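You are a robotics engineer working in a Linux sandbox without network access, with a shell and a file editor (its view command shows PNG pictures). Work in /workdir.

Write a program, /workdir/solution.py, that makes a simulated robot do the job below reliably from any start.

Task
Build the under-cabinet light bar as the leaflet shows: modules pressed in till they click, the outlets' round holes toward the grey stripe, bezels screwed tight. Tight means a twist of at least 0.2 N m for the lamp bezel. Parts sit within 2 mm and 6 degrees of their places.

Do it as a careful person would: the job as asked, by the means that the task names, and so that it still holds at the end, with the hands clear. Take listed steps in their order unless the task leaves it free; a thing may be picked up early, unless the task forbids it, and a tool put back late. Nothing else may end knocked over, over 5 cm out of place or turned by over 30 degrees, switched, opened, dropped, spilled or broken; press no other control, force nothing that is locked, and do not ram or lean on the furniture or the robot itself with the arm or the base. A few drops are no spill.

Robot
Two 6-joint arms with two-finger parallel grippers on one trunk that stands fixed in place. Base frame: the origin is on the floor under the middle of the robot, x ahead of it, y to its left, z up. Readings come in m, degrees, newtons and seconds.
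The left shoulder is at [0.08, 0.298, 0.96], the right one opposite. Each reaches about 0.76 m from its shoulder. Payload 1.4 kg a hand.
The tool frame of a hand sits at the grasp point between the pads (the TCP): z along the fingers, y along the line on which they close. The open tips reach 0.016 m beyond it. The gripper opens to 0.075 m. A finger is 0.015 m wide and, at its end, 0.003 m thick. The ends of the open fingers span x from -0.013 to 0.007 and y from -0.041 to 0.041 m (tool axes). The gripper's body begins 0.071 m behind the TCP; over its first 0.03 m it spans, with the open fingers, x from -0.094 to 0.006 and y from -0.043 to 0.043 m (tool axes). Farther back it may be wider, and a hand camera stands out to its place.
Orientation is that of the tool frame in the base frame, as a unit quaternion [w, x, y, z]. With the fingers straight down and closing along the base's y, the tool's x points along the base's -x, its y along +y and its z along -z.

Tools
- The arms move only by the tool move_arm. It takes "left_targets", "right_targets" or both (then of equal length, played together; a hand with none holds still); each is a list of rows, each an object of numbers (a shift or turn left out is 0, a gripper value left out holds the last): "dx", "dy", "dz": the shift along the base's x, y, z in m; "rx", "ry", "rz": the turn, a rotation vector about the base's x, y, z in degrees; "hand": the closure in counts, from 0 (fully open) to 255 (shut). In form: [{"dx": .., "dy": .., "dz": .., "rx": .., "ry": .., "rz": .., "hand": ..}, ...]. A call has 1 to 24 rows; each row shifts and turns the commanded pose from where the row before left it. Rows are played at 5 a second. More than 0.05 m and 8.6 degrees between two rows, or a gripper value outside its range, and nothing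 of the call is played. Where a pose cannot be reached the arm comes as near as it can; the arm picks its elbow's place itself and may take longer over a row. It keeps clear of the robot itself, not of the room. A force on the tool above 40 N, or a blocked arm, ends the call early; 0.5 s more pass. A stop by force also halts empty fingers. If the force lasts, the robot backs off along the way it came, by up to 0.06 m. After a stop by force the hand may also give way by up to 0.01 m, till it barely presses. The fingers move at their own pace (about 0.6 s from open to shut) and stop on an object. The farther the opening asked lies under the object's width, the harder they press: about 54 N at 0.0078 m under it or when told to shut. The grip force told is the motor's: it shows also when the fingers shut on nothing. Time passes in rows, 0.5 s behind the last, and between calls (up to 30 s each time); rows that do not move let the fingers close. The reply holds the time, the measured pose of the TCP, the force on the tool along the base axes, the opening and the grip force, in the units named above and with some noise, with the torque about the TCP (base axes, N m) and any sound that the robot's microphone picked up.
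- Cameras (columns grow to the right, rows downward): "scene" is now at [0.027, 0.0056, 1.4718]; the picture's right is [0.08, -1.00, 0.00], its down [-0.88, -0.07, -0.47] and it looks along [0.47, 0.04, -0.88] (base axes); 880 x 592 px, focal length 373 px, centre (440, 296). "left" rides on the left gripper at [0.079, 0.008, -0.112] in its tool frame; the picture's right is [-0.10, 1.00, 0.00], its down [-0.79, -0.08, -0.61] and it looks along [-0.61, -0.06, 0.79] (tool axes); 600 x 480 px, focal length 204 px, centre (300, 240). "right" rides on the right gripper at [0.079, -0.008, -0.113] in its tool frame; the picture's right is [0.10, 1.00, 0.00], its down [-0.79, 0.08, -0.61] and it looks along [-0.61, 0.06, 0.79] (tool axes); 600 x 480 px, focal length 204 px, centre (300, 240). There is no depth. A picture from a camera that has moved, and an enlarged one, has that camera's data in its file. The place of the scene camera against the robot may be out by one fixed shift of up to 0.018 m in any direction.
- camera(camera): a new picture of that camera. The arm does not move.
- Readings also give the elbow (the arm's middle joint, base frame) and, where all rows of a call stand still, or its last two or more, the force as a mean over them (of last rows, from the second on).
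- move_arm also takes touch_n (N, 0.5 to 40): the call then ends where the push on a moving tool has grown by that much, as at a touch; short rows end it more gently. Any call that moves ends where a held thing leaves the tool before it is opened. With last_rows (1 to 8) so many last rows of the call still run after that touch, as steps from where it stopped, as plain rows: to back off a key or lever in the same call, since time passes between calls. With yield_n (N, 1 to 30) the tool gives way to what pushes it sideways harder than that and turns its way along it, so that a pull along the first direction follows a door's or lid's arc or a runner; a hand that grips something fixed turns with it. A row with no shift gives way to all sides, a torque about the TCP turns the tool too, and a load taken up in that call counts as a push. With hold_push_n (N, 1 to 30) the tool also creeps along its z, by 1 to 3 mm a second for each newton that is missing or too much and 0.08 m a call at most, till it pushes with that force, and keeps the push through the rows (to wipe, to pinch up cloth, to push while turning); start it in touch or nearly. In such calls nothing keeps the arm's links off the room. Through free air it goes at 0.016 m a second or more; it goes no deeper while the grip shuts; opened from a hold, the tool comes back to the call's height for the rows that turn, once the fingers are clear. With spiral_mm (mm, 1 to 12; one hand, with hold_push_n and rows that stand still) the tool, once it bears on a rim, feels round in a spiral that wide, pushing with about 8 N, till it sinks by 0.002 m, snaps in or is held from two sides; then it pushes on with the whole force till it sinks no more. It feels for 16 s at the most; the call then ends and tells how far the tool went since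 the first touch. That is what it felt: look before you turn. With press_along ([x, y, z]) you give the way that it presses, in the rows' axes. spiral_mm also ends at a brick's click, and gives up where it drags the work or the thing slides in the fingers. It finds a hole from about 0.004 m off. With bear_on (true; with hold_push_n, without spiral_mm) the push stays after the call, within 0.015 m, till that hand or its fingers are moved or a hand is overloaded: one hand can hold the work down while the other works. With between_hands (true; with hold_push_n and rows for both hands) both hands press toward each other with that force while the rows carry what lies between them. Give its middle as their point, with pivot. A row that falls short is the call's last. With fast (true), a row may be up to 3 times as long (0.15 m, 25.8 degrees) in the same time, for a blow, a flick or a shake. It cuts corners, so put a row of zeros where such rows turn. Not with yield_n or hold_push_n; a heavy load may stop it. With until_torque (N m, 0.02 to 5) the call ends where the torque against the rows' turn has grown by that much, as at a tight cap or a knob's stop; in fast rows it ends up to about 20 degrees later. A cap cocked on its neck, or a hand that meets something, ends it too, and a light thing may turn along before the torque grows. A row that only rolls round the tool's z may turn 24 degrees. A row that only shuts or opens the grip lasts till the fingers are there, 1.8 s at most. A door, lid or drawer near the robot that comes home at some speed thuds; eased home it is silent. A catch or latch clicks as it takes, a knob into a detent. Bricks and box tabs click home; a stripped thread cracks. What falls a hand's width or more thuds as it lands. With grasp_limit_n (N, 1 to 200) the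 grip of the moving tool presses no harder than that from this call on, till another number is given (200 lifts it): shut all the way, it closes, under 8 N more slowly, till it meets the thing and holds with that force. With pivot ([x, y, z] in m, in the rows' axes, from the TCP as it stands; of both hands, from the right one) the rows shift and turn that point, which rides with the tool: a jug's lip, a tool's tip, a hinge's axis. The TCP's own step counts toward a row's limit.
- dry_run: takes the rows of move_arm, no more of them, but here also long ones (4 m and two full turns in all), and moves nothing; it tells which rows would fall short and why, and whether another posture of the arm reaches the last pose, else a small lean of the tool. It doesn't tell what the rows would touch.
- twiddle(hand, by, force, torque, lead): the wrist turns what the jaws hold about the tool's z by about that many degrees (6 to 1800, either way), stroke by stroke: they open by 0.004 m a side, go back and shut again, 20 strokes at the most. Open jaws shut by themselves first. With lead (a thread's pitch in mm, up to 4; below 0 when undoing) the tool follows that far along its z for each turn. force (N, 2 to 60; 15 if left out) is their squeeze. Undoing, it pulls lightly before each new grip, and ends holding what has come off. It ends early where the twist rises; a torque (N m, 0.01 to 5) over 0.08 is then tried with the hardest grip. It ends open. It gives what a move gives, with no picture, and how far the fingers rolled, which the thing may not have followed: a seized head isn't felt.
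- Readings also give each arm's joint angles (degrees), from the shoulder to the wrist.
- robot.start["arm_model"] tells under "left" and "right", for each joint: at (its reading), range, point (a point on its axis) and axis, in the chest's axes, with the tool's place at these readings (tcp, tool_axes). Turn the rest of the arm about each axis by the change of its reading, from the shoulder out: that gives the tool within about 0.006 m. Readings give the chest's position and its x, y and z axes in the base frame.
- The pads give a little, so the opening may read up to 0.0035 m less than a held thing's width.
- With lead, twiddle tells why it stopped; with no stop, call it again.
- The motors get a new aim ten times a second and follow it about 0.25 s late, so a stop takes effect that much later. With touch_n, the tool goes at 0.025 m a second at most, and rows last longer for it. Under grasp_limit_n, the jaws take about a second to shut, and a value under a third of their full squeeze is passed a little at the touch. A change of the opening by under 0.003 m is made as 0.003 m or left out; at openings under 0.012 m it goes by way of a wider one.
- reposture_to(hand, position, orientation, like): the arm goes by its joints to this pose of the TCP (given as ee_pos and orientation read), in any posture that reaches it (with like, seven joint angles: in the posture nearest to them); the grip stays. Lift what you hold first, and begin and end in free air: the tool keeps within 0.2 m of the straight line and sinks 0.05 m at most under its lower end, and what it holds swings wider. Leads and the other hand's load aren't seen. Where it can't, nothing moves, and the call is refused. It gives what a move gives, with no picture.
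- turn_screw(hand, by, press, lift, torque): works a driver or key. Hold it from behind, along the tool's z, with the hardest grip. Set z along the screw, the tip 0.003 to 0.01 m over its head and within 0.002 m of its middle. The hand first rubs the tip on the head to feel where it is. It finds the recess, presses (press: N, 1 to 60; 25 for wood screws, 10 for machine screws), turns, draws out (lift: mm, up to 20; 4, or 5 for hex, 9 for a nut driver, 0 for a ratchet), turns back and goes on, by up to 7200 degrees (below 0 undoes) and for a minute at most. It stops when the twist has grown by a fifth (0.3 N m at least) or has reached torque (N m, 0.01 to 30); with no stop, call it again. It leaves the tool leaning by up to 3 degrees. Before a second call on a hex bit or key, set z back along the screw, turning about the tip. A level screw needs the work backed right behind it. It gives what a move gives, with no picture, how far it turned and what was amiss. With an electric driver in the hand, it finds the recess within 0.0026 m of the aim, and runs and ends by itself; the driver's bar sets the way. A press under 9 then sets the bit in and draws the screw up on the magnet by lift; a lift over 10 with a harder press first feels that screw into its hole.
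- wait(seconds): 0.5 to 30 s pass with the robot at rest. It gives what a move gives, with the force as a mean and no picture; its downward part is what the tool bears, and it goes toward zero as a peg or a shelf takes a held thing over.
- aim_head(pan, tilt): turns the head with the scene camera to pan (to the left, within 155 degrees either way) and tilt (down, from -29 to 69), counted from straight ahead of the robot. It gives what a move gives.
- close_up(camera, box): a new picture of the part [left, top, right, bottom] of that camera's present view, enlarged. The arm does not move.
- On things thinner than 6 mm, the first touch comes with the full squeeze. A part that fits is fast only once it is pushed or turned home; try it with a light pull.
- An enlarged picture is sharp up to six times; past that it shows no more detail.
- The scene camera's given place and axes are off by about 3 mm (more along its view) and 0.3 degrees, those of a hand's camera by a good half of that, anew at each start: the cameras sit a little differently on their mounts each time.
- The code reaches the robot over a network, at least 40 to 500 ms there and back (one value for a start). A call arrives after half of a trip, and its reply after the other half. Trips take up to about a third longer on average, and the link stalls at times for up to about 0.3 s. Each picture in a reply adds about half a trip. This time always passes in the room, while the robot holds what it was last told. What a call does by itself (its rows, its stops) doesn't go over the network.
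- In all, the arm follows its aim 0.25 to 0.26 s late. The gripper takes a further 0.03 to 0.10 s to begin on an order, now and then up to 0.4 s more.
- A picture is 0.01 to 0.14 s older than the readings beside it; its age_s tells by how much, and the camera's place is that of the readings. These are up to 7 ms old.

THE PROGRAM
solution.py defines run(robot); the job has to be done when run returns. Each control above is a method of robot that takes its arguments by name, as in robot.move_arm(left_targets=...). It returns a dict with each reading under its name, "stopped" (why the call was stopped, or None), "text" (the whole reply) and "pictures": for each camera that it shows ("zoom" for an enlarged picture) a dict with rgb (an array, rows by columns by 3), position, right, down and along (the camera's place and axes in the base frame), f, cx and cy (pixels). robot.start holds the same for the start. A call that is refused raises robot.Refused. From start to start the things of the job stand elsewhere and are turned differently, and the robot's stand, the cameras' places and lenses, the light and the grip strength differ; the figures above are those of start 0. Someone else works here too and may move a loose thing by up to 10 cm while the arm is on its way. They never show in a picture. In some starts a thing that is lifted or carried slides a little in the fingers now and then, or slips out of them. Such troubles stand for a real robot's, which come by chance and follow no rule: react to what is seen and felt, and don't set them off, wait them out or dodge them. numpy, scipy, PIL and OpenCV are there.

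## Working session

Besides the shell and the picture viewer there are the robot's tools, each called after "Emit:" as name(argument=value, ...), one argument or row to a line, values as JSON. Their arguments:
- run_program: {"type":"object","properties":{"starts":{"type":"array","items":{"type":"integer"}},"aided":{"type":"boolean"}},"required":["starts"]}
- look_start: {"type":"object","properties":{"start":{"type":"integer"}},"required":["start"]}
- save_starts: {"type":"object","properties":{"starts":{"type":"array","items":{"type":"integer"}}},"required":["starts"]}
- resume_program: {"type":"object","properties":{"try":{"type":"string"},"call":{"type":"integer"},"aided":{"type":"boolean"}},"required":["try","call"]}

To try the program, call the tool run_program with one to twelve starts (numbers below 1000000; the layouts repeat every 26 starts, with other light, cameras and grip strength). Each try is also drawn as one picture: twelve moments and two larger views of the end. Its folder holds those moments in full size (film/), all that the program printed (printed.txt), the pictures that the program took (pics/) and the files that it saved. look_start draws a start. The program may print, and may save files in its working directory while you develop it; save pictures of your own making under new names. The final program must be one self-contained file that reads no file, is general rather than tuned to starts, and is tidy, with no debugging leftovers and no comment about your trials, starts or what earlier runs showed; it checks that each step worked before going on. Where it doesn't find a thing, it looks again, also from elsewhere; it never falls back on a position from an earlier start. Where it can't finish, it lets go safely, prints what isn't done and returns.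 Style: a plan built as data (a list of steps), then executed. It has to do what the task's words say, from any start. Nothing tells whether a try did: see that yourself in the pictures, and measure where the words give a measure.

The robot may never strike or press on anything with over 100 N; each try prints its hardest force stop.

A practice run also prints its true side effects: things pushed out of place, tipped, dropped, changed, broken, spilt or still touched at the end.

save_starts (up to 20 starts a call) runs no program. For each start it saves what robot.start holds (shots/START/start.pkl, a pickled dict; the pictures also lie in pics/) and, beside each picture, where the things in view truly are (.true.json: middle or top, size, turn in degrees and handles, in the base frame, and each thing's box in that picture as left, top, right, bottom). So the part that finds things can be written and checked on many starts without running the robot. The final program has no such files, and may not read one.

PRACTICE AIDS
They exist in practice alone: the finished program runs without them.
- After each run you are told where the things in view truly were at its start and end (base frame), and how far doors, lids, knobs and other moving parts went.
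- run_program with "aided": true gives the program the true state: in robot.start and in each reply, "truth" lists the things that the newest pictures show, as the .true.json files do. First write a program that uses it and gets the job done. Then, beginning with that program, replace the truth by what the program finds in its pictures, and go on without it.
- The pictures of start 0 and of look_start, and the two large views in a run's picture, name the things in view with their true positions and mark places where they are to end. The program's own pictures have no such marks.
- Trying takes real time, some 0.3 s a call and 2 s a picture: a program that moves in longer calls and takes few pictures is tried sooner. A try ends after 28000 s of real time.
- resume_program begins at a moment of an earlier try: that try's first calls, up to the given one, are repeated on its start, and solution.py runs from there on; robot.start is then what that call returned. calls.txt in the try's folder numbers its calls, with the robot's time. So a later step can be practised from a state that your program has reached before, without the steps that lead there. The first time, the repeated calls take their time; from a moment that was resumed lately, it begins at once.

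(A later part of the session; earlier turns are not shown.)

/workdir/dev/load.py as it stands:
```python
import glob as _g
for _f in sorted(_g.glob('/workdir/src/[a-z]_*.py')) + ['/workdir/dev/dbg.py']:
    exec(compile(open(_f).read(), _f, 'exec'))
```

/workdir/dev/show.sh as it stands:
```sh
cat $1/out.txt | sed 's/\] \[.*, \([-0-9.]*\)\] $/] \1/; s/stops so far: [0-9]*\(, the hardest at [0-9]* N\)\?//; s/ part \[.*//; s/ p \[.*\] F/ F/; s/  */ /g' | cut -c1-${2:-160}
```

```bash
cd /workdir; ls runs/022_start0 runs/018_start0; grep -h "lean_in\|press(" runs/0{18,21,22}_start0/*.py 2>/dev/null | cut -c1-260; sh dev/show.sh runs/022_start0 130 | grep -A7 "look lean" | head -40;  sh dev/show.sh runs/018_start0 130 | head -60
```

```text
runs/018_start0:
calls.txt
ck_usb_in.pkl
ck_usb_set.pkl
film
film.png
fits
out.txt
pics
printed.txt
solution.py

runs/022_start0:
calls.txt
ck_bezel_held.pkl
ck_lamp_set.pkl
ck_lens_held.pkl
ck_lens_in.pkl
ck_lens_set.pkl
ck_reflector_held.pkl
ck_reflector_in.pkl
ck_reflector_set.pkl
film
film.png
fits
out.txt
pics
printed.txt
solution.py
        c.lean_in(A, place, None, 0, (1, -1), 22, off)
        c.lean_in(A, place, head, entry, lead, reach, lean=lean, back=back, side=(1.5, 2.2, 3), sink=entry + 1, deep=4)
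        c.press(A, place, head, (8, 12, 16, 20, 23)); c.done(A, place, kind); truth(robot, kind, camera='left')
    c.press(A, frame(), head, (8, 12, 16, 20, 23)); c.done(A, frame(), 'lamp'); truth(robot, 'lamp m', camera='left')
        c.lean_in(A, place, head, entry, lead, reach, lean=lean, back=back, side=(1.5, 2.2, 3), sink=entry + 1, deep=4)
        c.press(A, place, head, (8, 12, 16, 20, 23)); c.done(A, place, kind); truth(robot, kind, camera='left')
 look lean {'bar': 0.92, 'part': 0.85}
 bar [524.3 120. -0.7]
 above [-1.6 -0.5 11.4 -1.8 -6.9 -7. ] 3.1
 dipped [-2.6 0.8 2.3 -2.1 -6.6 -7.1] 7.0
 slid [-2.2 0.6 2.4 -2.1 -6.6 -7.1] 6.1
 slid [-2.1 0.5 2.4 -2.1 -6.6 -7.1] 7.5
 slid [-1.8 0.5 2.6 -2.1 -6.7 -7. ] 5.8
 straight [ 0.2 -0.4 0.9 -0.4 -1. -7. ] 5.6
--
 look lean {'bar': 0.97, 'part': 0.84}
 bar [523.1 118.2 -0.9]
 above [ -0. 2.3 10.9 1.1 5.6 -11.6] 1.7
 dipped [ -2.7 1.1 3.1 1.4 5.9 -12.1] 5.8
 slid [ -2.1 0.7 2.9 1.4 5.8 -12.1] 6.5
 slid [ -1.4 0.3 2.9 1.3 5.8 -12. ] 5.7
 slid [ 3.5 -0.5 1.4 1.5 4.8 -11.9] 5.0
 straight [ 3. -0.4 0.1 0.1 -0. -11.9] 8.7
--- off (0, 0)
 look lean {'bar': 0.92, 'part': 0.69}
 bar [524.5 119.2 -0.2]
 above [-4.6 2.4 0.5 5.5 5.5 -0.2] -0.8
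 dipped [-3.1 3.1 -1.5 5. 5. -0.1] 7.7
 slid [-0.7 -0.2 -1.6 4.9 5.4 -0.2] 7.3
 straight [ 1.1 -0.4 -17.5 0. 0.1 0.3] 1.9
 sunk [ 1.1 1.5 -19.5 0.1 0.1 0.3] 1.9
--- off (2, 0)
 look lean {'bar': 0.92, 'part': 0.7}
 bar [524.2 119.2 -0.4]
 above [-3.3 4. 0.4 5.2 5.9 0.1] -0.9
 dipped [-2.9 2.7 -0.8 5.2 5.3 -0. ] 8.7
 slid [ 0. -0.7 -10.9 5.2 5.5 0.1] 3.9
 straight [ 1.5 -0.9 -20.1 1.5 0.6 0.4] 4.5
 sunk [ 1.4 1.3 -20.6 1.3 0.4 0.3] 6.9
--- off (0, 2)
 look lean {'bar': 0.92, 'part': 0.7}
 bar [523.8 119.2 -0.4]
 above [-2.7 4.2 7.7 5.1 5.1 -0. ] 2.1
 dipped [-4.8 5.2 -0.4 5.1 5.4 -0.1] 8.9
 slid [-3.2 2.1 -0.8 5. 5.4 -0.1] 7.3
 straight [-2.4 2.1 -1.5 0.9 0.4 -0.1] 11.5
 sunk [-1.8 4.5 -2. 1. 0.4 0.1] 10.8
--- off (-2, 0)
 look lean {'bar': 0.9, 'part': 0.73}
 bar [524.1 119.3 -0.6]
 above [-5.2 2.1 8. 4.9 5.2 0.1] -0.1
 dipped [-5.2 1.3 -1.5 4.7 5.1 0. ] 9.3
 slid [-2.8 -1.3 -1.8 4.7 5.3 0. ] 5.9
 straight [-2.3 -1.6 -1.5 0.8 -0.1 -0. ] 11.0
 sunk [-2.1 -0.1 -1.9 0.7 -0.1 -0.2] 10.9
--- off (0, -2)
 look lean {'bar': 0.91, 'part': 0.72}
 bar [524.3 119.1 -0.5]
 above [-5.8 0.7 2.5 5.3 5.6 0.1] 1.2
 dipped [-4.2 1. -1.6 5. 5.2 0.3] 10.6
 slid [-3.2 -1.2 -1.8 5.1 5.7 0.2] 6.6
 straight [-2.9 -1.3 -1.8 0.4 1. 0.3] 11.0
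 sunk [-2.5 0.5 -1.9 0.6 0.8 0.3] 12.2
--- off (2, 2)
 look lean {'bar': 0.9, 'part': 0.7}
 bar [524.2 118.8 -0.4]
 above [-2.2 4.8 4.7 5. 5.5 -0.2] 0.9
 dipped [-1.8 4. -0.8 5.2 5.1 -0.2] 8.5
 slid [-1.8 2.5 -0.8 5.1 5.4 -0.4] 6.1
 straight [-1.1 2.8 -1.3 1.2 0.6 -0.2] 11.8
 sunk [-1.3 3.9 -2. 1. 0.3 -0.2] 10.4
--- off (-2, -2)
 look lean {'bar': 0.92, 'part': 0.71}
 bar [524.1 119. -0.5]
 above [-8.6 1.2 2.2 5.2 5.7 0.2] -0.1
 dipped [-7.7 1.5 -1.2 5.2 5.7 0.2] 7.6
 slid [-7. -1.8 -1.5 5. 5.7 0. ] 6.6
 straight [-5.9 -1.2 -1.4 1. 0.8 0.2] 11.5
 sunk [-5.7 0.5 -1.9 0.7 0.6 0. ] 10.1
--- off (-2, 2)
 look lean {'bar': 0.9, 'part': 0.7}
 bar [523.9 119.1 -0.5]
 above [-4.1 3.9 9.4 4.9 5.1 -0.2] 0.9
```

```bash
cd /workdir; ls -la src dev; wc -l src/*.py dev/*.py; cat src/a_geometry.py src/b_shapes.py
```

```text
dev:
total 38708
drwxr-xr-x 3 agent agent     4096 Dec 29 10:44 .
drwxr-xr-x 8 agent agent     4096 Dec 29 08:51 ..
drwxr-xr-x 2 agent agent     4096 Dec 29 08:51 __pycache__
-rw-r--r-- 1 agent agent     5686 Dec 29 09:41 calib.py
-rw-r--r-- 1 agent agent     3849 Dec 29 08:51 dbg.py
-rw-r--r-- 1 agent agent     9935 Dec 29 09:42 exp.py
-rw-r--r-- 1 agent agent     6724 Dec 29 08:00 fit0.py
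-rw-r--r-- 1 agent agent    37752 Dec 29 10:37 layouts.pkl
-rw-r--r-- 1 agent agent     6766 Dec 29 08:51 lib.py
-rw-r--r-- 1 agent agent      145 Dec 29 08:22 load.py
-rw-r--r-- 1 agent agent 39513420 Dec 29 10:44 rooms.pkl
-rw-r--r-- 1 agent agent      614 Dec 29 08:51 sheet.py
-rw-r--r-- 1 agent agent      180 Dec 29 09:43 show.sh
-rw-r--r-- 1 agent agent     1142 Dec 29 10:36 t_count.py
-rw-r--r-- 1 agent agent     2279 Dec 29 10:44 t_plan.py
-rw-r--r-- 1 agent agent     1029 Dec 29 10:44 t_rooms.py
-rw-r--r-- 1 agent agent      956 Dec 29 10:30 t_survey.py

src:
total 80
drwxr-xr-x 2 agent agent  4096 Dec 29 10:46 .
drwxr-xr-x 8 agent agent  4096 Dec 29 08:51 ..
-rw-r--r-- 1 agent agent  5067 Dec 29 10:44 a_geometry.py
-rw-r--r-- 1 agent agent 10160 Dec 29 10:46 b_shapes.py
-rw-r--r-- 1 agent agent  5033 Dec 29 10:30 c_vision.py
-rw-r--r-- 1 agent agent  9387 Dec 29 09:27 d_tracker.py
-rw-r--r-- 1 agent agent  7026 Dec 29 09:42 e_arm.py
-rw-r--r-- 1 agent agent 10646 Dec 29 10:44 f_survey.py
-rw-r--r-- 1 agent agent 11326 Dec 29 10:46 g_planner.py
  148 src/a_geometry.py
  239 src/b_shapes.py
   98 src/c_vision.py
  184 src/d_tracker.py
  150 src/e_arm.py
  210 src/f_survey.py
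  217 src/g_planner.py
   67 dev/calib.py
   67 dev/dbg.py
  134 dev/exp.py
   98 dev/fit0.py
  113 dev/lib.py
    3 dev/load.py
   12 dev/sheet.py
   17 dev/t_count.py
   27 dev/t_plan.py
   13 dev/t_rooms.py
   15 dev/t_survey.py
 1812 total
"""Builds the under-cabinet light bar with two arms and three cameras."""
import collections
import functools
import itertools
import math

import cv2
import numpy as np
from scipy import ndimage
from scipy.spatial import ConvexHull
from scipy.spatial.transform import Rotation

MM = 0.001
DEG = math.pi / 180
TABLE_Z = 0.74
BAR_Z = 0.773
SIDES = ("left", "right")


# ---------------------------------------------------------------- poses

def turn(axis, angle):
    """Rotation by an angle in degrees about x (0), y (1) or z (2)."""
    c, s = math.cos(angle * DEG), math.sin(angle * DEG)
    if axis == 0:
        return np.array([[1, 0, 0], [0, c, -s], [0, s, c]])
    if axis == 1:
        return np.array([[c, 0, s], [0, 1, 0], [-s, 0, c]])
    return np.array([[c, -s, 0], [s, c, 0], [0, 0, 1]])


def rot(vector):
    x, y, z = vector
    angle = math.sqrt(x * x + y * y + z * z) + 1e-30
    k = np.array([[0, -z, y], [z, 0, -x], [-y, x, 0]]) / angle
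    return np.eye(3) + math.sin(angle) * k + (1 - math.cos(angle)) * k @ k


def rotvec(matrix):
    v = 0.5 * np.array([matrix[2, 1] - matrix[1, 2], matrix[0, 2] - matrix[2, 0], matrix[1, 0] - matrix[0, 1]])
    sine, cosine = math.sqrt(v @ v), (np.trace(matrix) - 1) / 2
    if cosine < -0.9:
        return Rotation.from_matrix(matrix).as_rotvec()
    return v * math.atan2(sine, cosine) / (sine + 1e-30)


def frame(position=(0, 0, 0), rotation=None):
    pose = np.eye(4)
    pose[:3, 3] = position
    if rotation is not None:
        pose[:3, :3] = rotation
    return pose


def upright(x, y, z, yaw=0.0):
    return frame((x, y, z), turn(2, yaw))


def inverse(pose):
    return frame(-pose[:3, :3].T @ pose[:3, 3], pose[:3, :3].T)


def shifted(pose, shift):
    return frame(pose[:3, 3] + shift, pose[:3, :3])


def raised(pose, height):
    return shifted(pose, (0, 0, height))


def apply(pose, points):
    return np.asarray(points) @ pose[:3, :3].T + pose[:3, 3]


def yaw_of(pose):
    return math.atan2(pose[1, 0] - pose[0, 1], pose[0, 0] + pose[1, 1]) / DEG


def lean_of(pose):
    return math.acos(min(1.0, max(-1.0, pose[2, 2]))) / DEG


def wrap(angle, period=360):
    return (angle + period / 2) % period - period / 2


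def norm(vector):
    return float(np.linalg.norm(vector))


def unit(vectors):
    return vectors / (np.linalg.norm(vectors, axis=-1, keepdims=True) + 1e-12)


def attitude(heading, tilt, bank=0.0):
    """Fingers down, leaning toward the heading by tilt; bank lifts one end of the closing line."""
    return turn(2, heading) @ turn(0, bank) @ turn(1, -tilt) @ np.diag([-1.0, 1.0, -1.0])


# ---------------------------------------------------------------- kinematics

ARM_BASE = {"left": np.array([0.06, 0.3, 0.96]), "right": np.array([0.06, -0.3, 0.96])}
SHOULDER, UPPER_ARM, FOREARM, WRIST = 0.02, 0.264, 0.2522, 0.074
HAND = np.array([0.044, 0.0, 0.1663])
JOINT_LOW = np.array([-120, -80, 0, -72, -86, -116])
JOINT_HIGH = np.array([120, 114, 155, 99, 86, 116])


def forward(side, q):
    """Tool pose for swing, shoulder, elbow, wrist pitch, wrist yaw and roll in degrees."""
    a, b, c = q[1] * DEG, (q[1] + q[2]) * DEG, (q[1] + q[2] + q[3]) * DEG
    out = SHOULDER + UPPER_ARM * math.sin(a) + FOREARM * math.sin(b) + WRIST * math.sin(c)
    up = UPPER_ARM * math.cos(a) + FOREARM * math.cos(b) + WRIST * math.cos(c)
    swing = turn(2, q[0])
    rotation = swing @ turn(1, c / DEG) @ turn(0, q[4]) @ turn(2, q[5])
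    return frame(ARM_BASE[side] + swing @ (out, 0, up) + rotation @ HAND, rotation)


def solve(side, rotations, positions):
    """Joint angles and spare reach for one or many tool poses."""
    w = positions - rotations @ HAND - ARM_BASE[side]
    swing = np.arctan2(w[..., 1], w[..., 0])
    cs, sn = np.cos(swing)[..., None], np.sin(swing)[..., None]
    ahead = cs * rotations[..., 0, :] + sn * rotations[..., 1, :]
    across = cs * rotations[..., 1, :] - sn * rotations[..., 0, :]
    pitch = np.arctan2(ahead[..., 2], rotations[..., 2, 2]) % (2 * np.pi)
    out = np.hypot(w[..., 0], w[..., 1]) - SHOULDER - WRIST * np.sin(pitch)
    up = w[..., 2] - WRIST * np.cos(pitch)
    span = np.hypot(out, up)
    elbow = np.arccos(np.clip((span ** 2 - UPPER_ARM ** 2 - FOREARM ** 2) / (2 * UPPER_ARM * FOREARM), -1, 1))
    shoulder = np.arctan2(out, up) - np.arctan2(FOREARM * np.sin(elbow), UPPER_ARM + FOREARM * np.cos(elbow))
    q = np.stack([swing, shoulder, elbow, pitch - shoulder - elbow, np.arcsin(np.clip(-across[..., 2], -1, 1)),
                  np.arctan2(across[..., 0], across[..., 1])], -1)
    return q / DEG, UPPER_ARM + FOREARM - span


def joints(side, pose):
    return solve(side, pose[:3, :3], pose[:3, 3])[0]


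def jacobian(side, q, point):
    """Shift of a point of the tool (m) and the tool's turn, for a radian of each joint."""
    pose = forward(side, q)
    columns = []
    for nudge in 0.01 * np.eye(6):
        moved = forward(side, q + nudge)
        columns.append(np.r_[apply(moved, point) - apply(pose, point), rotvec(moved[:3, :3] @ pose[:3, :3].T)])
    return np.array(columns).T / (0.01 * DEG)
# ---------------------------------------------------------------- shapes (given in mm)

class Shape:
    """Edges for matching against pictures and convex solids for hiding them.

    The origin is the middle of the underside. Polarity +1 means brighter on the left of an
    edge's direction as seen from the camera, -1 darker, 0 not known.
    """

    def __init__(self):
        self.samples = np.zeros((0, 12))
        self.cones = []
        self.solids = []
        self.openings = []
        self.hulls = []

    def _add(self, points, tangents, polarity, out=(0, 0, 0), fillet=0.0, weight=1.0):
        block = np.zeros((len(points), 12))
        block[:, :3], block[:, 3:6], block[:, 6:9] = points * MM, tangents, out
        block[:, 9:] = polarity, fillet * MM, weight
        self.samples = np.vstack([self.samples, block])

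    def line(self, a, b, polarity=0, step=1.5, trim=1.0, **more):
        a, b = np.array(a, float), np.array(b, float)
        length = norm(b - a)
        along = np.linspace(trim, length - trim, max(2, int(length / step)))
        self._add(a + along[:, None] * unit(b - a), unit(b - a), polarity, **more)

    def rectangle(self, x, y, z, half_x, half_y, polarity=0, rise=1, **more):
        corners = [(x - half_x, y - half_y, z), (x + half_x, y - half_y, z),
                   (x + half_x, y + half_y, z), (x - half_x, y + half_y, z)]
        for k, side in enumerate([(0, -1), (1, 0), (0, 1), (-1, 0)]):
            self.line(corners[k], corners[(k + 1) % 4], polarity, out=unit(np.array([*side, rise])), **more)

    def circle(self, radius, z, polarity=0, y=0.0, rise=1, **more):
        angles = np.linspace(0, 2 * np.pi, int(radius * 3.5) + 8, endpoint=False)
        radial = np.c_[np.cos(angles), np.sin(angles), 0 * angles]
        self._add(radial * radius + (0, y, z), np.cross((0, 0, 1), radial), polarity,
                  out=unit(radial + (0, 0, rise)), **more)

    def solid(self, corners):
        corners = np.array(corners, float) * MM
        self.solids.append(np.unique(ConvexHull(corners).equations.round(7), axis=0))
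        self.hulls.append(corners)

    def joined(self, other, place):
        """This shape with another one fixed to it."""
        whole, added = Shape(), other.samples.copy()
        added[:, :3] = apply(place, added[:, :3])
        added[:, 3:9] = (added[:, 3:9].reshape(-1, 2, 3) @ place[:3, :3].T).reshape(-1, 6)
        whole.samples = np.vstack([self.samples, added[added[:, 11] >= 1][::2]])
        whole.solids, whole.hulls = list(self.solids), list(self.hulls)
        for corners in other.hulls:
            whole.solid(apply(place, corners) / MM)
        whole.samples = whole.samples[whole.depth(whole.samples[:, :3]) < 1.2 * MM]
        return whole

    def depth(self, points):
        """How deep points lie within the solids; below 0 outside."""
        return np.max([-(points @ planes[:, :3].T + planes[:, 3]).max(-1) for planes in self.solids], 0)

    def box(self, x, y, z):
        self.solid(list(itertools.product(x, y, z)))

    def block(self, half_x, half_y, low, high, fillet=0.0, top=1.0, bottom=1.0):
        """A box with its edges; top and bottom weigh the level ones."""
        self.box((-half_x, half_x), (-half_y, half_y), (low, high))
        trim = 1.0 + fillet
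        if top:
            self.rectangle(0, 0, high, half_x, half_y, fillet=fillet, trim=trim, weight=top)
        if bottom:
            self.rectangle(0, 0, low, half_x, half_y, rise=-1, fillet=fillet, trim=trim, weight=bottom)
        for i, j in itertools.product((-1, 1), repeat=2):
            self.line((i * half_x, j * half_y, low), (i * half_x, j * half_y, high),
                      out=unit(np.array([i, j, 0])), fillet=fillet, trim=trim)

    def cone(self, low_radius, low, high_radius, high, y=0.0, outline=True):
        angles = np.arange(24) * np.pi / 12
        self.solid([(r * math.cos(a), y + r * math.sin(a), z)
                    for r, z in ((low_radius, low), (high_radius, high)) for a in angles])
        if outline:
            self.cones.append(np.array([low_radius, low, high_radius, high]) * MM)

    def edges(self, eye):
        """Points, directions, polarities and weights of the edges that show from a point."""
        s = self.samples
        points, tangents, out, fillet = s[:, :3], s[:, 3:6], s[:, 6:9], s[:, 10:11]
        grazing = unit(np.cross(tangents, points - eye))
        facing = (grazing * out).sum(1, keepdims=True)
        outline = abs(facing) > math.sqrt(0.5)
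        points = points + fillet * (np.where(outline, grazing * np.sign(facing), out) - math.sqrt(2) * out)
        found = [np.c_[points, tangents, s[:, 9], s[:, 11] * np.where(outline | (fillet == 0), 1, 0.15)[:, 0]]]
        for low_radius, low, high_radius, high in self.cones:
            slope = (high_radius - low_radius) / (high - low)
            cosine = (low_radius + slope * (eye[2] - low)) / (math.hypot(eye[0], eye[1]) + 1e-9)
            for sign in (-1, 1) if abs(cosine) < 0.95 else ():
                angle = math.atan2(eye[1], eye[0]) + sign * math.acos(cosine)
                radial = np.array([math.cos(angle), math.sin(angle), 0])
                a, b = radial * low_radius + (0, 0, low), radial * high_radius + (0, 0, high)
                steps = np.linspace(0.12, 0.88, max(2, int((high - low) / (1.5 * MM))))[:, None]
                found.append(np.c_[a + steps * (b - a), 0 * steps + unit(b - a), 0 * steps, 0 * steps + 1])
        found = np.vstack(found)
        points = found[:, :3]
        within, shut_in = np.zeros((2, len(points)), bool)
        for radius, z in np.reshape(self.openings, (-1, 2)) * MM:
            below = (np.hypot(points[:, 0], points[:, 1]) < radius + 1e-4) & (points[:, 2] < z - 1e-4)
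            way_out = points + (eye - points) * (z - points[:, 2:]) / np.maximum(eye[2] - points[:, 2:], 1e-6)
            within |= below
            shut_in |= below & (np.hypot(way_out[:, 0], way_out[:, 1]) > radius - 0.5 * MM)
        return found[~np.where(within, shut_in, self.hides(points, eye, -0.75 * MM))]

    def hides(self, points, eye, margin):
        hidden = np.zeros(len(points), bool)
        for planes in self.solids:
            height = points @ planes[:, :3].T + planes[:, 3] - margin
            climb = (eye - points) @ planes[:, :3].T
            cross = -height / np.where(abs(climb) < 1e-12, 1e-12, climb)
            enter = np.where(climb <= -1e-12, cross, 0).max(1).clip(0)
            hidden |= enter < np.where(climb > -1e-12, cross, 1).min(1).clip(None, 1)
        return hidden


SOCKETS = (172, 0, -172)
POCKETS = (110, 62, -62, -110)
BAR_END = 215


def bar_shape():
    """The housing; its origin is the middle of its top."""
    shape = Shape()
    shape.box((-40, 40), (-BAR_END, BAR_END), (-32, 0))
    shape.rectangle(0, 0, 0, 40, BAR_END, 1, step=2.5)
    for y in POCKETS:
        shape.rectangle(0, y, 0, 17.5, 14.5, -1)
    for y in SOCKETS:
        shape.circle(20, 5.8, -1, y=y)
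        shape.cone(24, 0, 23.5, 5.8, y=y, outline=False)
    return shape


def module_shape(kind):
    shape = Shape()
    shape.block(17.2, 14.2, 1.4, 21.2, top=0)
    shape.block(21.05, 17.5, 21.2, 32.05, fillet=1.5)
    if kind == "switch":
        shape.box((-13, 13), (-8.9, 8.9), (32, 35))
        shape.rectangle(0, 0, 35, 13, 8.9, weight=0.3)
    if kind == "usb":
        for x in (-6.8, 6.8):
            shape.rectangle(x, 0, 32.05, 2.4, 6.85, weight=0.2)
    return shape


def cover_shape():
    """The slot opens toward -y."""
    shape = Shape()
    shape.block(40.05, 7.75, 0.2, 29.9, fillet=0.65, bottom=0)
    shape.line((-40, 7.75, 0.2), (40, 7.75, 0.2))
    for x in (-1, 1):
        shape.line((40 * x, -7.75, 0.2), (40 * x, 7.75, 0.2))
        shape.line((40 * x, -7.75, 0.2), (12.75 * x, -7.75, 0.2))
    return shape


def lamp_shape():
    shape = Shape()
    shape.cone(19.4, 0, 19.4, 15.6)
    shape.cone(8.5, 15.6, 7.2, 20.6)
    shape.circle(19.4, 15.6)
    shape.circle(19.4, 0.5, weight=0.5)
    shape.circle(19.4, 11.6, weight=0.3)
    shape.circle(19.4, 8.35, weight=0.3)
    shape.circle(8.5, 15.6, weight=0.3)
    shape.circle(7.2, 20.6, weight=0.5)
    return shape


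def reflector_shape():
    shape = Shape()
    shape.cone(19.25, 0, 19.25, 10.9)
    shape.circle(19.25, 10.9)
    shape.circle(19.25, 0.8, weight=0.3)
    shape.circle(16.3, 10.9)
    shape.circle(16.3, 6.4, weight=0.7)
    shape.circle(9.1, 3.4)
    shape.circle(9.1, 0.8, weight=0.5)
    shape.openings = [(16.3, 10.9), (9.1, 3.4)]
    return shape


def lens_shape():
    shape = Shape()
    shape.cone(19.3, 4, 19.3, 10.05)
    shape.circle(19.3, 10.05)
    shape.circle(19.3, 4)
    return shape


def bezel_shape():
    shape = Shape()
    shape.cone(28, 0, 28.7, 30)
    shape.cone(28.5, 30, 28, 37.3, outline=False)
    shape.circle(26.3, 39)
    shape.circle(15.8, 39, -1)
    shape.circle(28, 0.1, weight=0.5)
    return shape


def leaflet_shape():
    """A board that leans back from its foot."""
    shape = Shape()
    shape.line((0, -207, 0), (0, 207, 0))
    for y in (-207, 207):
        shape.line((0, y, 0), (38, y, 60), step=1)
    for x in range(0, 160, 4):
        shape.box((x - 2, 200), (-209, 209), (0, 1.65 * x + 9))
    return shape


def hand_shape(gap):
    """Fingers and gripper body in the tool frame."""
    shape = Shape()
    half = gap / MM / 2
    for side in (-1, 1):
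        tip = [(x, side * (half + y), 15.5) for x in (-6, 7.2) for y in (0.3, 2.8)]
        knee = [(x, side * (half + y), -12) for x in (-26, 7.6) for y in (0.3, 8)]
        root = [(x, side * (half + y), -60) for x in (-60, 8.5) for y in (2, 29)]
        shape.solid(tip + knee)
        shape.solid(knee + root)
    shape.box((-94, 9), (-70, 70), (-101, -68))
    return shape


BAR, LEAFLET = bar_shape(), leaflet_shape()
SHAPES = {"outlet": module_shape("outlet"), "usb": module_shape("usb"), "switch": module_shape("switch"),
          "cover": cover_shape(), "lamp": lamp_shape(), "reflector": reflector_shape(), "lens": lens_shape(),
          "bezel": bezel_shape()}
MODULES = ("outlet", "usb", "switch")
ROUND = ("lamp", "reflector", "lens", "bezel")
```

```bash
cd /workdir; cat src/c_vision.py src/d_tracker.py
```

```text
# ---------------------------------------------------------------- pictures

class Picture:
    """One camera picture with the camera's place as the robot reads it."""

    def __init__(self, camera, data):
        self.camera = camera
        self.rgb = np.asarray(data["rgb"])
        self.f, self.centre = float(data["f"]), np.array([data["cx"], data["cy"]], float)
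        u, _, vt = np.linalg.svd(np.array([data["right"], data["down"], data["along"]], float).T)
        self.read = frame(data["position"], u @ vt)
        self.image = cv2.GaussianBlur(self.rgb.astype(np.float32), (0, 0), 0.8)
        self.size = np.array(self.rgb.shape[1::-1])
        self.hand = None
        self._field = None

    def project(self, points):
        return self.centre + self.f * points[..., :2] / np.maximum(points[..., 2:], 1e-3)

    def inside(self, points, border=3):
        uv = self.project(points)
        return (points[..., 2] > 0.03) & ((uv > border) & (uv < self.size - border)).all(-1)

    def sample(self, uv, image=None):
        maps = (uv - 0.5).astype(np.float32).reshape(-1, uv.shape[-2], 2)
        values = cv2.remap(self.image if image is None else image, maps, None, cv2.INTER_LINEAR,
                           borderMode=cv2.BORDER_REPLICATE)
        return values.reshape(*uv.shape[:-1], -1)

    def normals(self, points, tangents):
        along = unit(self.project(points + 1e-4 * tangents) - self.project(points))
        return np.c_[along[:, 1], -along[:, 0]]

    def field(self):
        """Edge direction (as a doubled angle) and brightness slope, both scaled to at most one."""
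        if self._field is None:
            self._field = edge_field(self.image)
        return self._field

    def trace(self, points, normals, polarity, reach):
        """Pixel offsets along the normals to the likeliest edges, and those edges' strength."""
        steps = np.arange(-math.ceil(reach) - 2, math.ceil(reach) + 2.1, 0.5)
        lines = self.project(points)[:, None] + steps[:, None] * normals[:, None]
        across = normals[:, None, ::-1] * (1, -1)
        profile = sum(self.sample(lines + k * across) for k in (-1.2, 0, 1.2)) / 3
        slope = profile[:, 3:] - profile[:, :-3]
        size = np.sqrt((slope ** 2).mean(2))
        size = np.where(slope.sum(2) * polarity[:, None] < 0, 0.1 * size, size)
        steps = steps[:-3] + 0.75
        strength = size / (size + 3 + 0.03 * profile[:, 1:-2].mean(2))
        peak = (size[:, 1:-1] >= size[:, :-2]) & (size[:, 1:-1] > size[:, 2:])
        score = peak * (strength ** 2 * size ** 0.25 * np.exp(-0.5 * (steps / reach) ** 2))[:, 1:-1]
        rows, best = np.arange(len(points)), score.argmax(1) + 1
        a, b, c = size[rows, best - 1], size[rows, best], size[rows, best + 1]
        offset = steps[best] + 0.25 * np.clip((a - c) / np.minimum(a - 2 * b + c, -1e-6), -1, 1)
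        brighter = slope[rows, best].mean(1) / (profile[rows, best + 1].mean(1) + 10)
        return offset + 0.45 * np.tanh(2 * brighter), strength[rows, best] * peak[rows, best - 1]


def edge_field(image, blur=1.0):
    image = cv2.GaussianBlur(image, (0, 0), 0.7)
    gx, gy = cv2.Sobel(image, cv2.CV_32F, 1, 0) / 8, cv2.Sobel(image, cv2.CV_32F, 0, 1) / 8
    xx, yy, xy = (gx * gx).mean(2), (gy * gy).mean(2), (gx * gy).mean(2)
    power = xx + yy + (1.5 + 0.02 * image.mean(2)) ** 2
    field = np.dstack([(xx - yy) / power, 2 * xy / power, gx.mean(2) / np.sqrt(power), gy.mean(2) / np.sqrt(power)])
    return cv2.GaussianBlur(field, (0, 0), blur)


def edge_code(normals, polarity):
    """What edge_field holds on an ideal edge."""
    x, y, signed = normals[:, 0], normals[:, 1], abs(polarity)
    return np.c_[(x * x - y * y) * (1 - signed), 2 * x * y * (1 - signed), x * polarity, y * polarity]


def visible_edges(picture, shape, pose, blockers=()):
    """A shape's edges in camera axes; pose and the blockers' poses are in camera axes too."""
    edges = shape.edges(inverse(pose)[:3, 3])
    edges[:, :3], edges[:, 3:6] = apply(pose, edges[:, :3]), edges[:, 3:6] @ pose[:3, :3].T
    edges = edges[picture.inside(edges[:, :3])]
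    for other, place, margin in blockers:
        back = inverse(place)
        edges = edges[~other.hides(apply(back, edges[:, :3]), back[:3, 3], margin)]
    return edges


def shift_scores(picture, edges, shifts):
    """How well the edges lie on the picture's edges after each of the shifts (camera axes)."""
    edges = edges[::max(1, len(edges) // 150)]
    code = edge_code(picture.normals(edges[:, :3], edges[:, 3:6]), edges[:, 6]) * edges[:, 7:]
    points = edges[None, :, :3] + shifts[:, None]
    values = picture.sample(picture.project(points), picture.field()) * picture.inside(points)[..., None]
    return np.einsum("snk,nk->s", values, code) / edges[:, 7].sum()


def peaks(scores, count, width=3):
    """Indices of the highest local maxima of an array."""
    found = np.argwhere(scores == ndimage.maximum_filter(scores, width, mode="nearest"))
    return found[np.argsort(-scores[tuple(found.T)])[:count]]
# ---------------------------------------------------------------- where things truly are

ARM_STATE = {"left": 0, "right": 21}
SCENE_STATE, BAR_STATE, PART_STATE = slice(42, 48), slice(48, 51), slice(51, 57)
BACKLASH = 0.13
JOINT_SCATTER = 0.17


def twist(values):
    return frame(values[:3] * MM, rot(values[3:] * DEG))


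class Tracker:
    """A Kalman filter over the arms' errors, the cameras' mounts, the bar and one part (mm, degrees).

    Each arm has six joint offsets, three sags, six mount errors and six offsets that fade as it moves.
    """

    def __init__(self):
        arm_mean = np.r_[np.zeros(6), 0.4, 0.15, 2.0, np.zeros(12)]
        arm_spread = np.r_[[2.0] * 6, 0.4, 0.4, 1.5, [1.8] * 3, [0.17] * 3, [JOINT_SCATTER] * 6]
        self.state = np.r_[arm_mean, arm_mean, np.zeros(15)]
        self.cov = np.diag(np.r_[arm_spread, arm_spread, [10] * 3, [0.3] * 3, 30, 30, 5, np.zeros(6)] ** 2)
        self.mounts = {}
        self.shape, self.holder, self.nominal = None, None, None
        self.mounted = []

    def offsets(self, side, q, lag, state=None):
        own = (self.state if state is None else state)[ARM_STATE[side]:]
        a, b, c = np.sin(np.cumsum(q[1:4]) * DEG)
        wrist = 0.12 * c
        elbow = wrist + 0.48 * b
        sag = np.r_[0, own[6:9] * (elbow + 0.77 * a, elbow, wrist), 0, 0]
        return own[:6] + sag + own[15:21] - BACKLASH * lag

    def tool(self, side, q, lag, state=None):
        return forward(side, q + self.offsets(side, q, lag, state))

    def camera(self, picture, state=None):
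        state = self.state if state is None else state
        if picture.hand is None:
            return picture.read @ twist(state[SCENE_STATE])
        side, (q, lag, _) = picture.camera, picture.hand
        return self.tool(side, q, lag, state) @ self.mount(side, state)

    def mount(self, side, state):
        return self.mounts[side] @ twist(state[ARM_STATE[side] + 9:ARM_STATE[side] + 15])

    def bar(self, state=None):
        x, y, yaw = (self.state if state is None else state)[BAR_STATE]
        return upright(x * MM, y * MM, BAR_Z, yaw)

    def part(self, state=None):
        """The followed part's pose: in its holder's tool frame, else in the base frame."""
        return self.nominal @ twist((self.state if state is None else state)[PART_STATE])

    def follow(self, shape, pose, spread, holder=None):
        self.shape, self.holder, self.nominal = shape, holder, pose
        self.state[PART_STATE] = 0
        self.cov[PART_STATE], self.cov[:, PART_STATE] = 0, 0
        self.loosen(PART_STATE, spread)

    def loosen(self, where, spread):
        self.cov[where, where] += np.diag(np.array(spread, float) ** 2)

    def arm_moved(self, side, travel):
        keep = np.ones(len(self.state))
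        where = slice(ARM_STATE[side] + 15, ARM_STATE[side] + 21)
        keep[where] = np.exp(-abs(travel) / 20)
        self.state *= keep
        self.cov *= np.outer(keep, keep)
        self.loosen(where, JOINT_SCATTER * np.sqrt(1 - keep[where] ** 2))

    def seen(self, picture, what, state=None):
        """Pose of the bar, the part or the hand in the camera's axes."""
        state = self.state if state is None else state
        if what == "hand":
            return inverse(self.mount(picture.camera, state))
        if what == "part" and self.holder:
            return inverse(self.mount(self.holder, state)) @ self.part(state)
        return inverse(self.camera(picture, state)) @ (self.bar(state) if what == "bar" else self.part(state))

    def _slopes(self, picture, what):
        """How the pose in the camera's axes twists with each entry of the state."""
        back = inverse(self.seen(picture, what))
        slopes = np.zeros((6, len(self.state)))
        start = ARM_STATE.get(picture.camera)
        own = np.r_[SCENE_STATE] if start is None else np.arange(start, start + 21)
        for k in np.r_[own, BAR_STATE, PART_STATE]:
            state = self.state.copy()
            state[k] += 0.01
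            change = self.seen(picture, what, state) @ back
            slopes[:, k] = np.r_[change[:3, 3], rotvec(change[:3, :3])] / 0.01
        return slopes

    def edges(self, picture, what):
        bar = self.seen(picture, "bar")
        blockers = [(shape, bar @ place, 1 * MM) for shape, place in self.mounted]
        if picture.hand is not None:
            blockers.append((hand_shape(picture.hand[2]), self.seen(picture, "hand"), 1.2 * MM))
        if what == "bar":
            if self.shape is not None and self.holder in (None, picture.camera):
                blockers.append((self.shape, self.seen(picture, "part"), 1.5 * MM))
            return visible_edges(picture, BAR, bar, blockers)
        return visible_edges(picture, self.shape, self.seen(picture, "part"), blockers + [(BAR, bar, -0.5 * MM)])

    def _guesses(self, picture, what, span, rolls, count):
        """States for the best of a grid of shifts across the view, and of rolls about it."""
        edges = self.edges(picture, what)
        if len(edges) < 12:
            return []
        ray = unit(np.median(edges[:, :3], axis=0))
        middle = ray * np.median(np.linalg.norm(edges[:, :3], axis=1))
        a = unit(np.cross(ray, (0, 1, 0)))
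        b = np.cross(ray, a)
        steps = np.linspace(-span, span, 2 * min(25, int(span * picture.f / middle[2] / 1.5) + 1) + 1)
        shifts = (steps[:, None, None] * a + steps[:, None] * b).reshape(-1, 3)
        scores = []
        for roll in rolls:
            rolled, spin = edges.copy(), rot(ray * roll * DEG)
            rolled[:, :3], rolled[:, 3:6] = edges[:, :3] @ spin.T, edges[:, 3:6] @ spin.T
            scores.append(shift_scores(picture, rolled, shifts).reshape(len(steps), -1))
        rows = [np.r_[a, np.cross(middle, a)], np.r_[b, np.cross(middle, b)], np.r_[0, 0, 0, ray]]
        used = 3 if len(rolls) > 1 else 2
        slopes = np.array(rows[:used]) @ self._slopes(picture, what)
        noise = np.diag(np.array([0.1 * MM, 0.1 * MM, 0.5 * DEG])[:used] ** 2)
        gain = self.cov @ slopes.T @ np.linalg.inv(slopes @ self.cov @ slopes.T + noise)
        return [self.state + gain @ np.array([steps[i], steps[j], rolls[k] * DEG])[:used]
                for k, i, j in peaks(np.array(scores), count)]

    def _measure(self, picture, what, reach, slopes):
        edges = self.edges(picture, what)
        if len(edges) < 12:
            return None
        points = edges[:, :3]
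        normals = picture.normals(points, edges[:, 3:6])
        scale = picture.f / points[:, 2]
        reach = max(1.2, reach * MM * float(np.median(scale)))
        offset, strength = picture.trace(points, normals, edges[:, 6], reach)
        push = np.c_[normals, -(normals * points[:, :2]).sum(1) / points[:, 2]] * scale[:, None]
        noise = np.hypot(0.3, 0.1 * MM * scale)
        return (np.c_[push, np.cross(points, push)] @ slopes, offset, strength, edges[:, 7], noise, reach)

    def _refine(self, pictures, what, start, reaches):
        """Draws the state onto the pictures' edges. Returns the covariance and the share of edges found."""
        slopes, identity = None, np.eye(len(start))
        for reach in reaches:
            if slopes is None or reach > 1.5:
                slopes = [self._slopes(picture, what) for picture in pictures]
            found = [self._measure(picture, what, reach, slope) for picture, slope in zip(pictures, slopes)]
            found = [measured for measured in found if measured]
            step = np.zeros(len(start))
            for _ in range(4):
                normal, pull = 0 * identity, 0 * step
                for rows, offset, strength, weight, noise, pixels in found:
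                    miss = (offset - rows @ step) / np.maximum(1.5 * noise, 0.4 * pixels)
                    weights = weight * strength ** 2 / (1 + miss ** 2) ** 2 / noise ** 2 / (1 + weight.sum() / 60)
                    normal += rows.T @ (rows * weights[:, None])
                    pull += rows.T @ (weights * offset)
                cov = np.linalg.solve(identity + self.cov @ normal, self.cov)
                step = start - self.state + cov @ (pull - normal @ (start - self.state))
            self.state = self.state + step
        hits = sum(weight @ ((abs(offset - rows @ step) < 2.2 * noise) & (strength > 0.35))
                   for rows, offset, strength, weight, noise, _ in found)
        return (cov + cov.T) / 2, hits / (8 + sum(measured[3].sum() for measured in found))

    def fit(self, pictures, what, span=0, rolls=(0,), least=0.5):
        """Fits the bar or the part, first sought up to span (mm) from where it is expected.

        Returns the share of its edges that were found; under the least share nothing is changed.
        """
        start = self.state
        reaches = (6, 4, 3, 2, 1.2, 0.7, 0.5) if len(rolls) > 1 else (2, 1.2, 0.7, 0.5)
        guesses = self._guesses(pictures[0], what, span * MM, rolls, 3) if span else []
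        best = (0.0, start, self.cov)
        for guess in guesses[:1] + [start] + guesses[1:]:
            self.state = guess
            cov, share = self._refine(pictures, what, start, reaches)
            if share > best[0]:
                best = (share, self.state, cov)
            if share > 0.75:
                break
        self.state, self.cov = best[1:] if best[0] >= least else (start, self.cov)
        return best[0]
```

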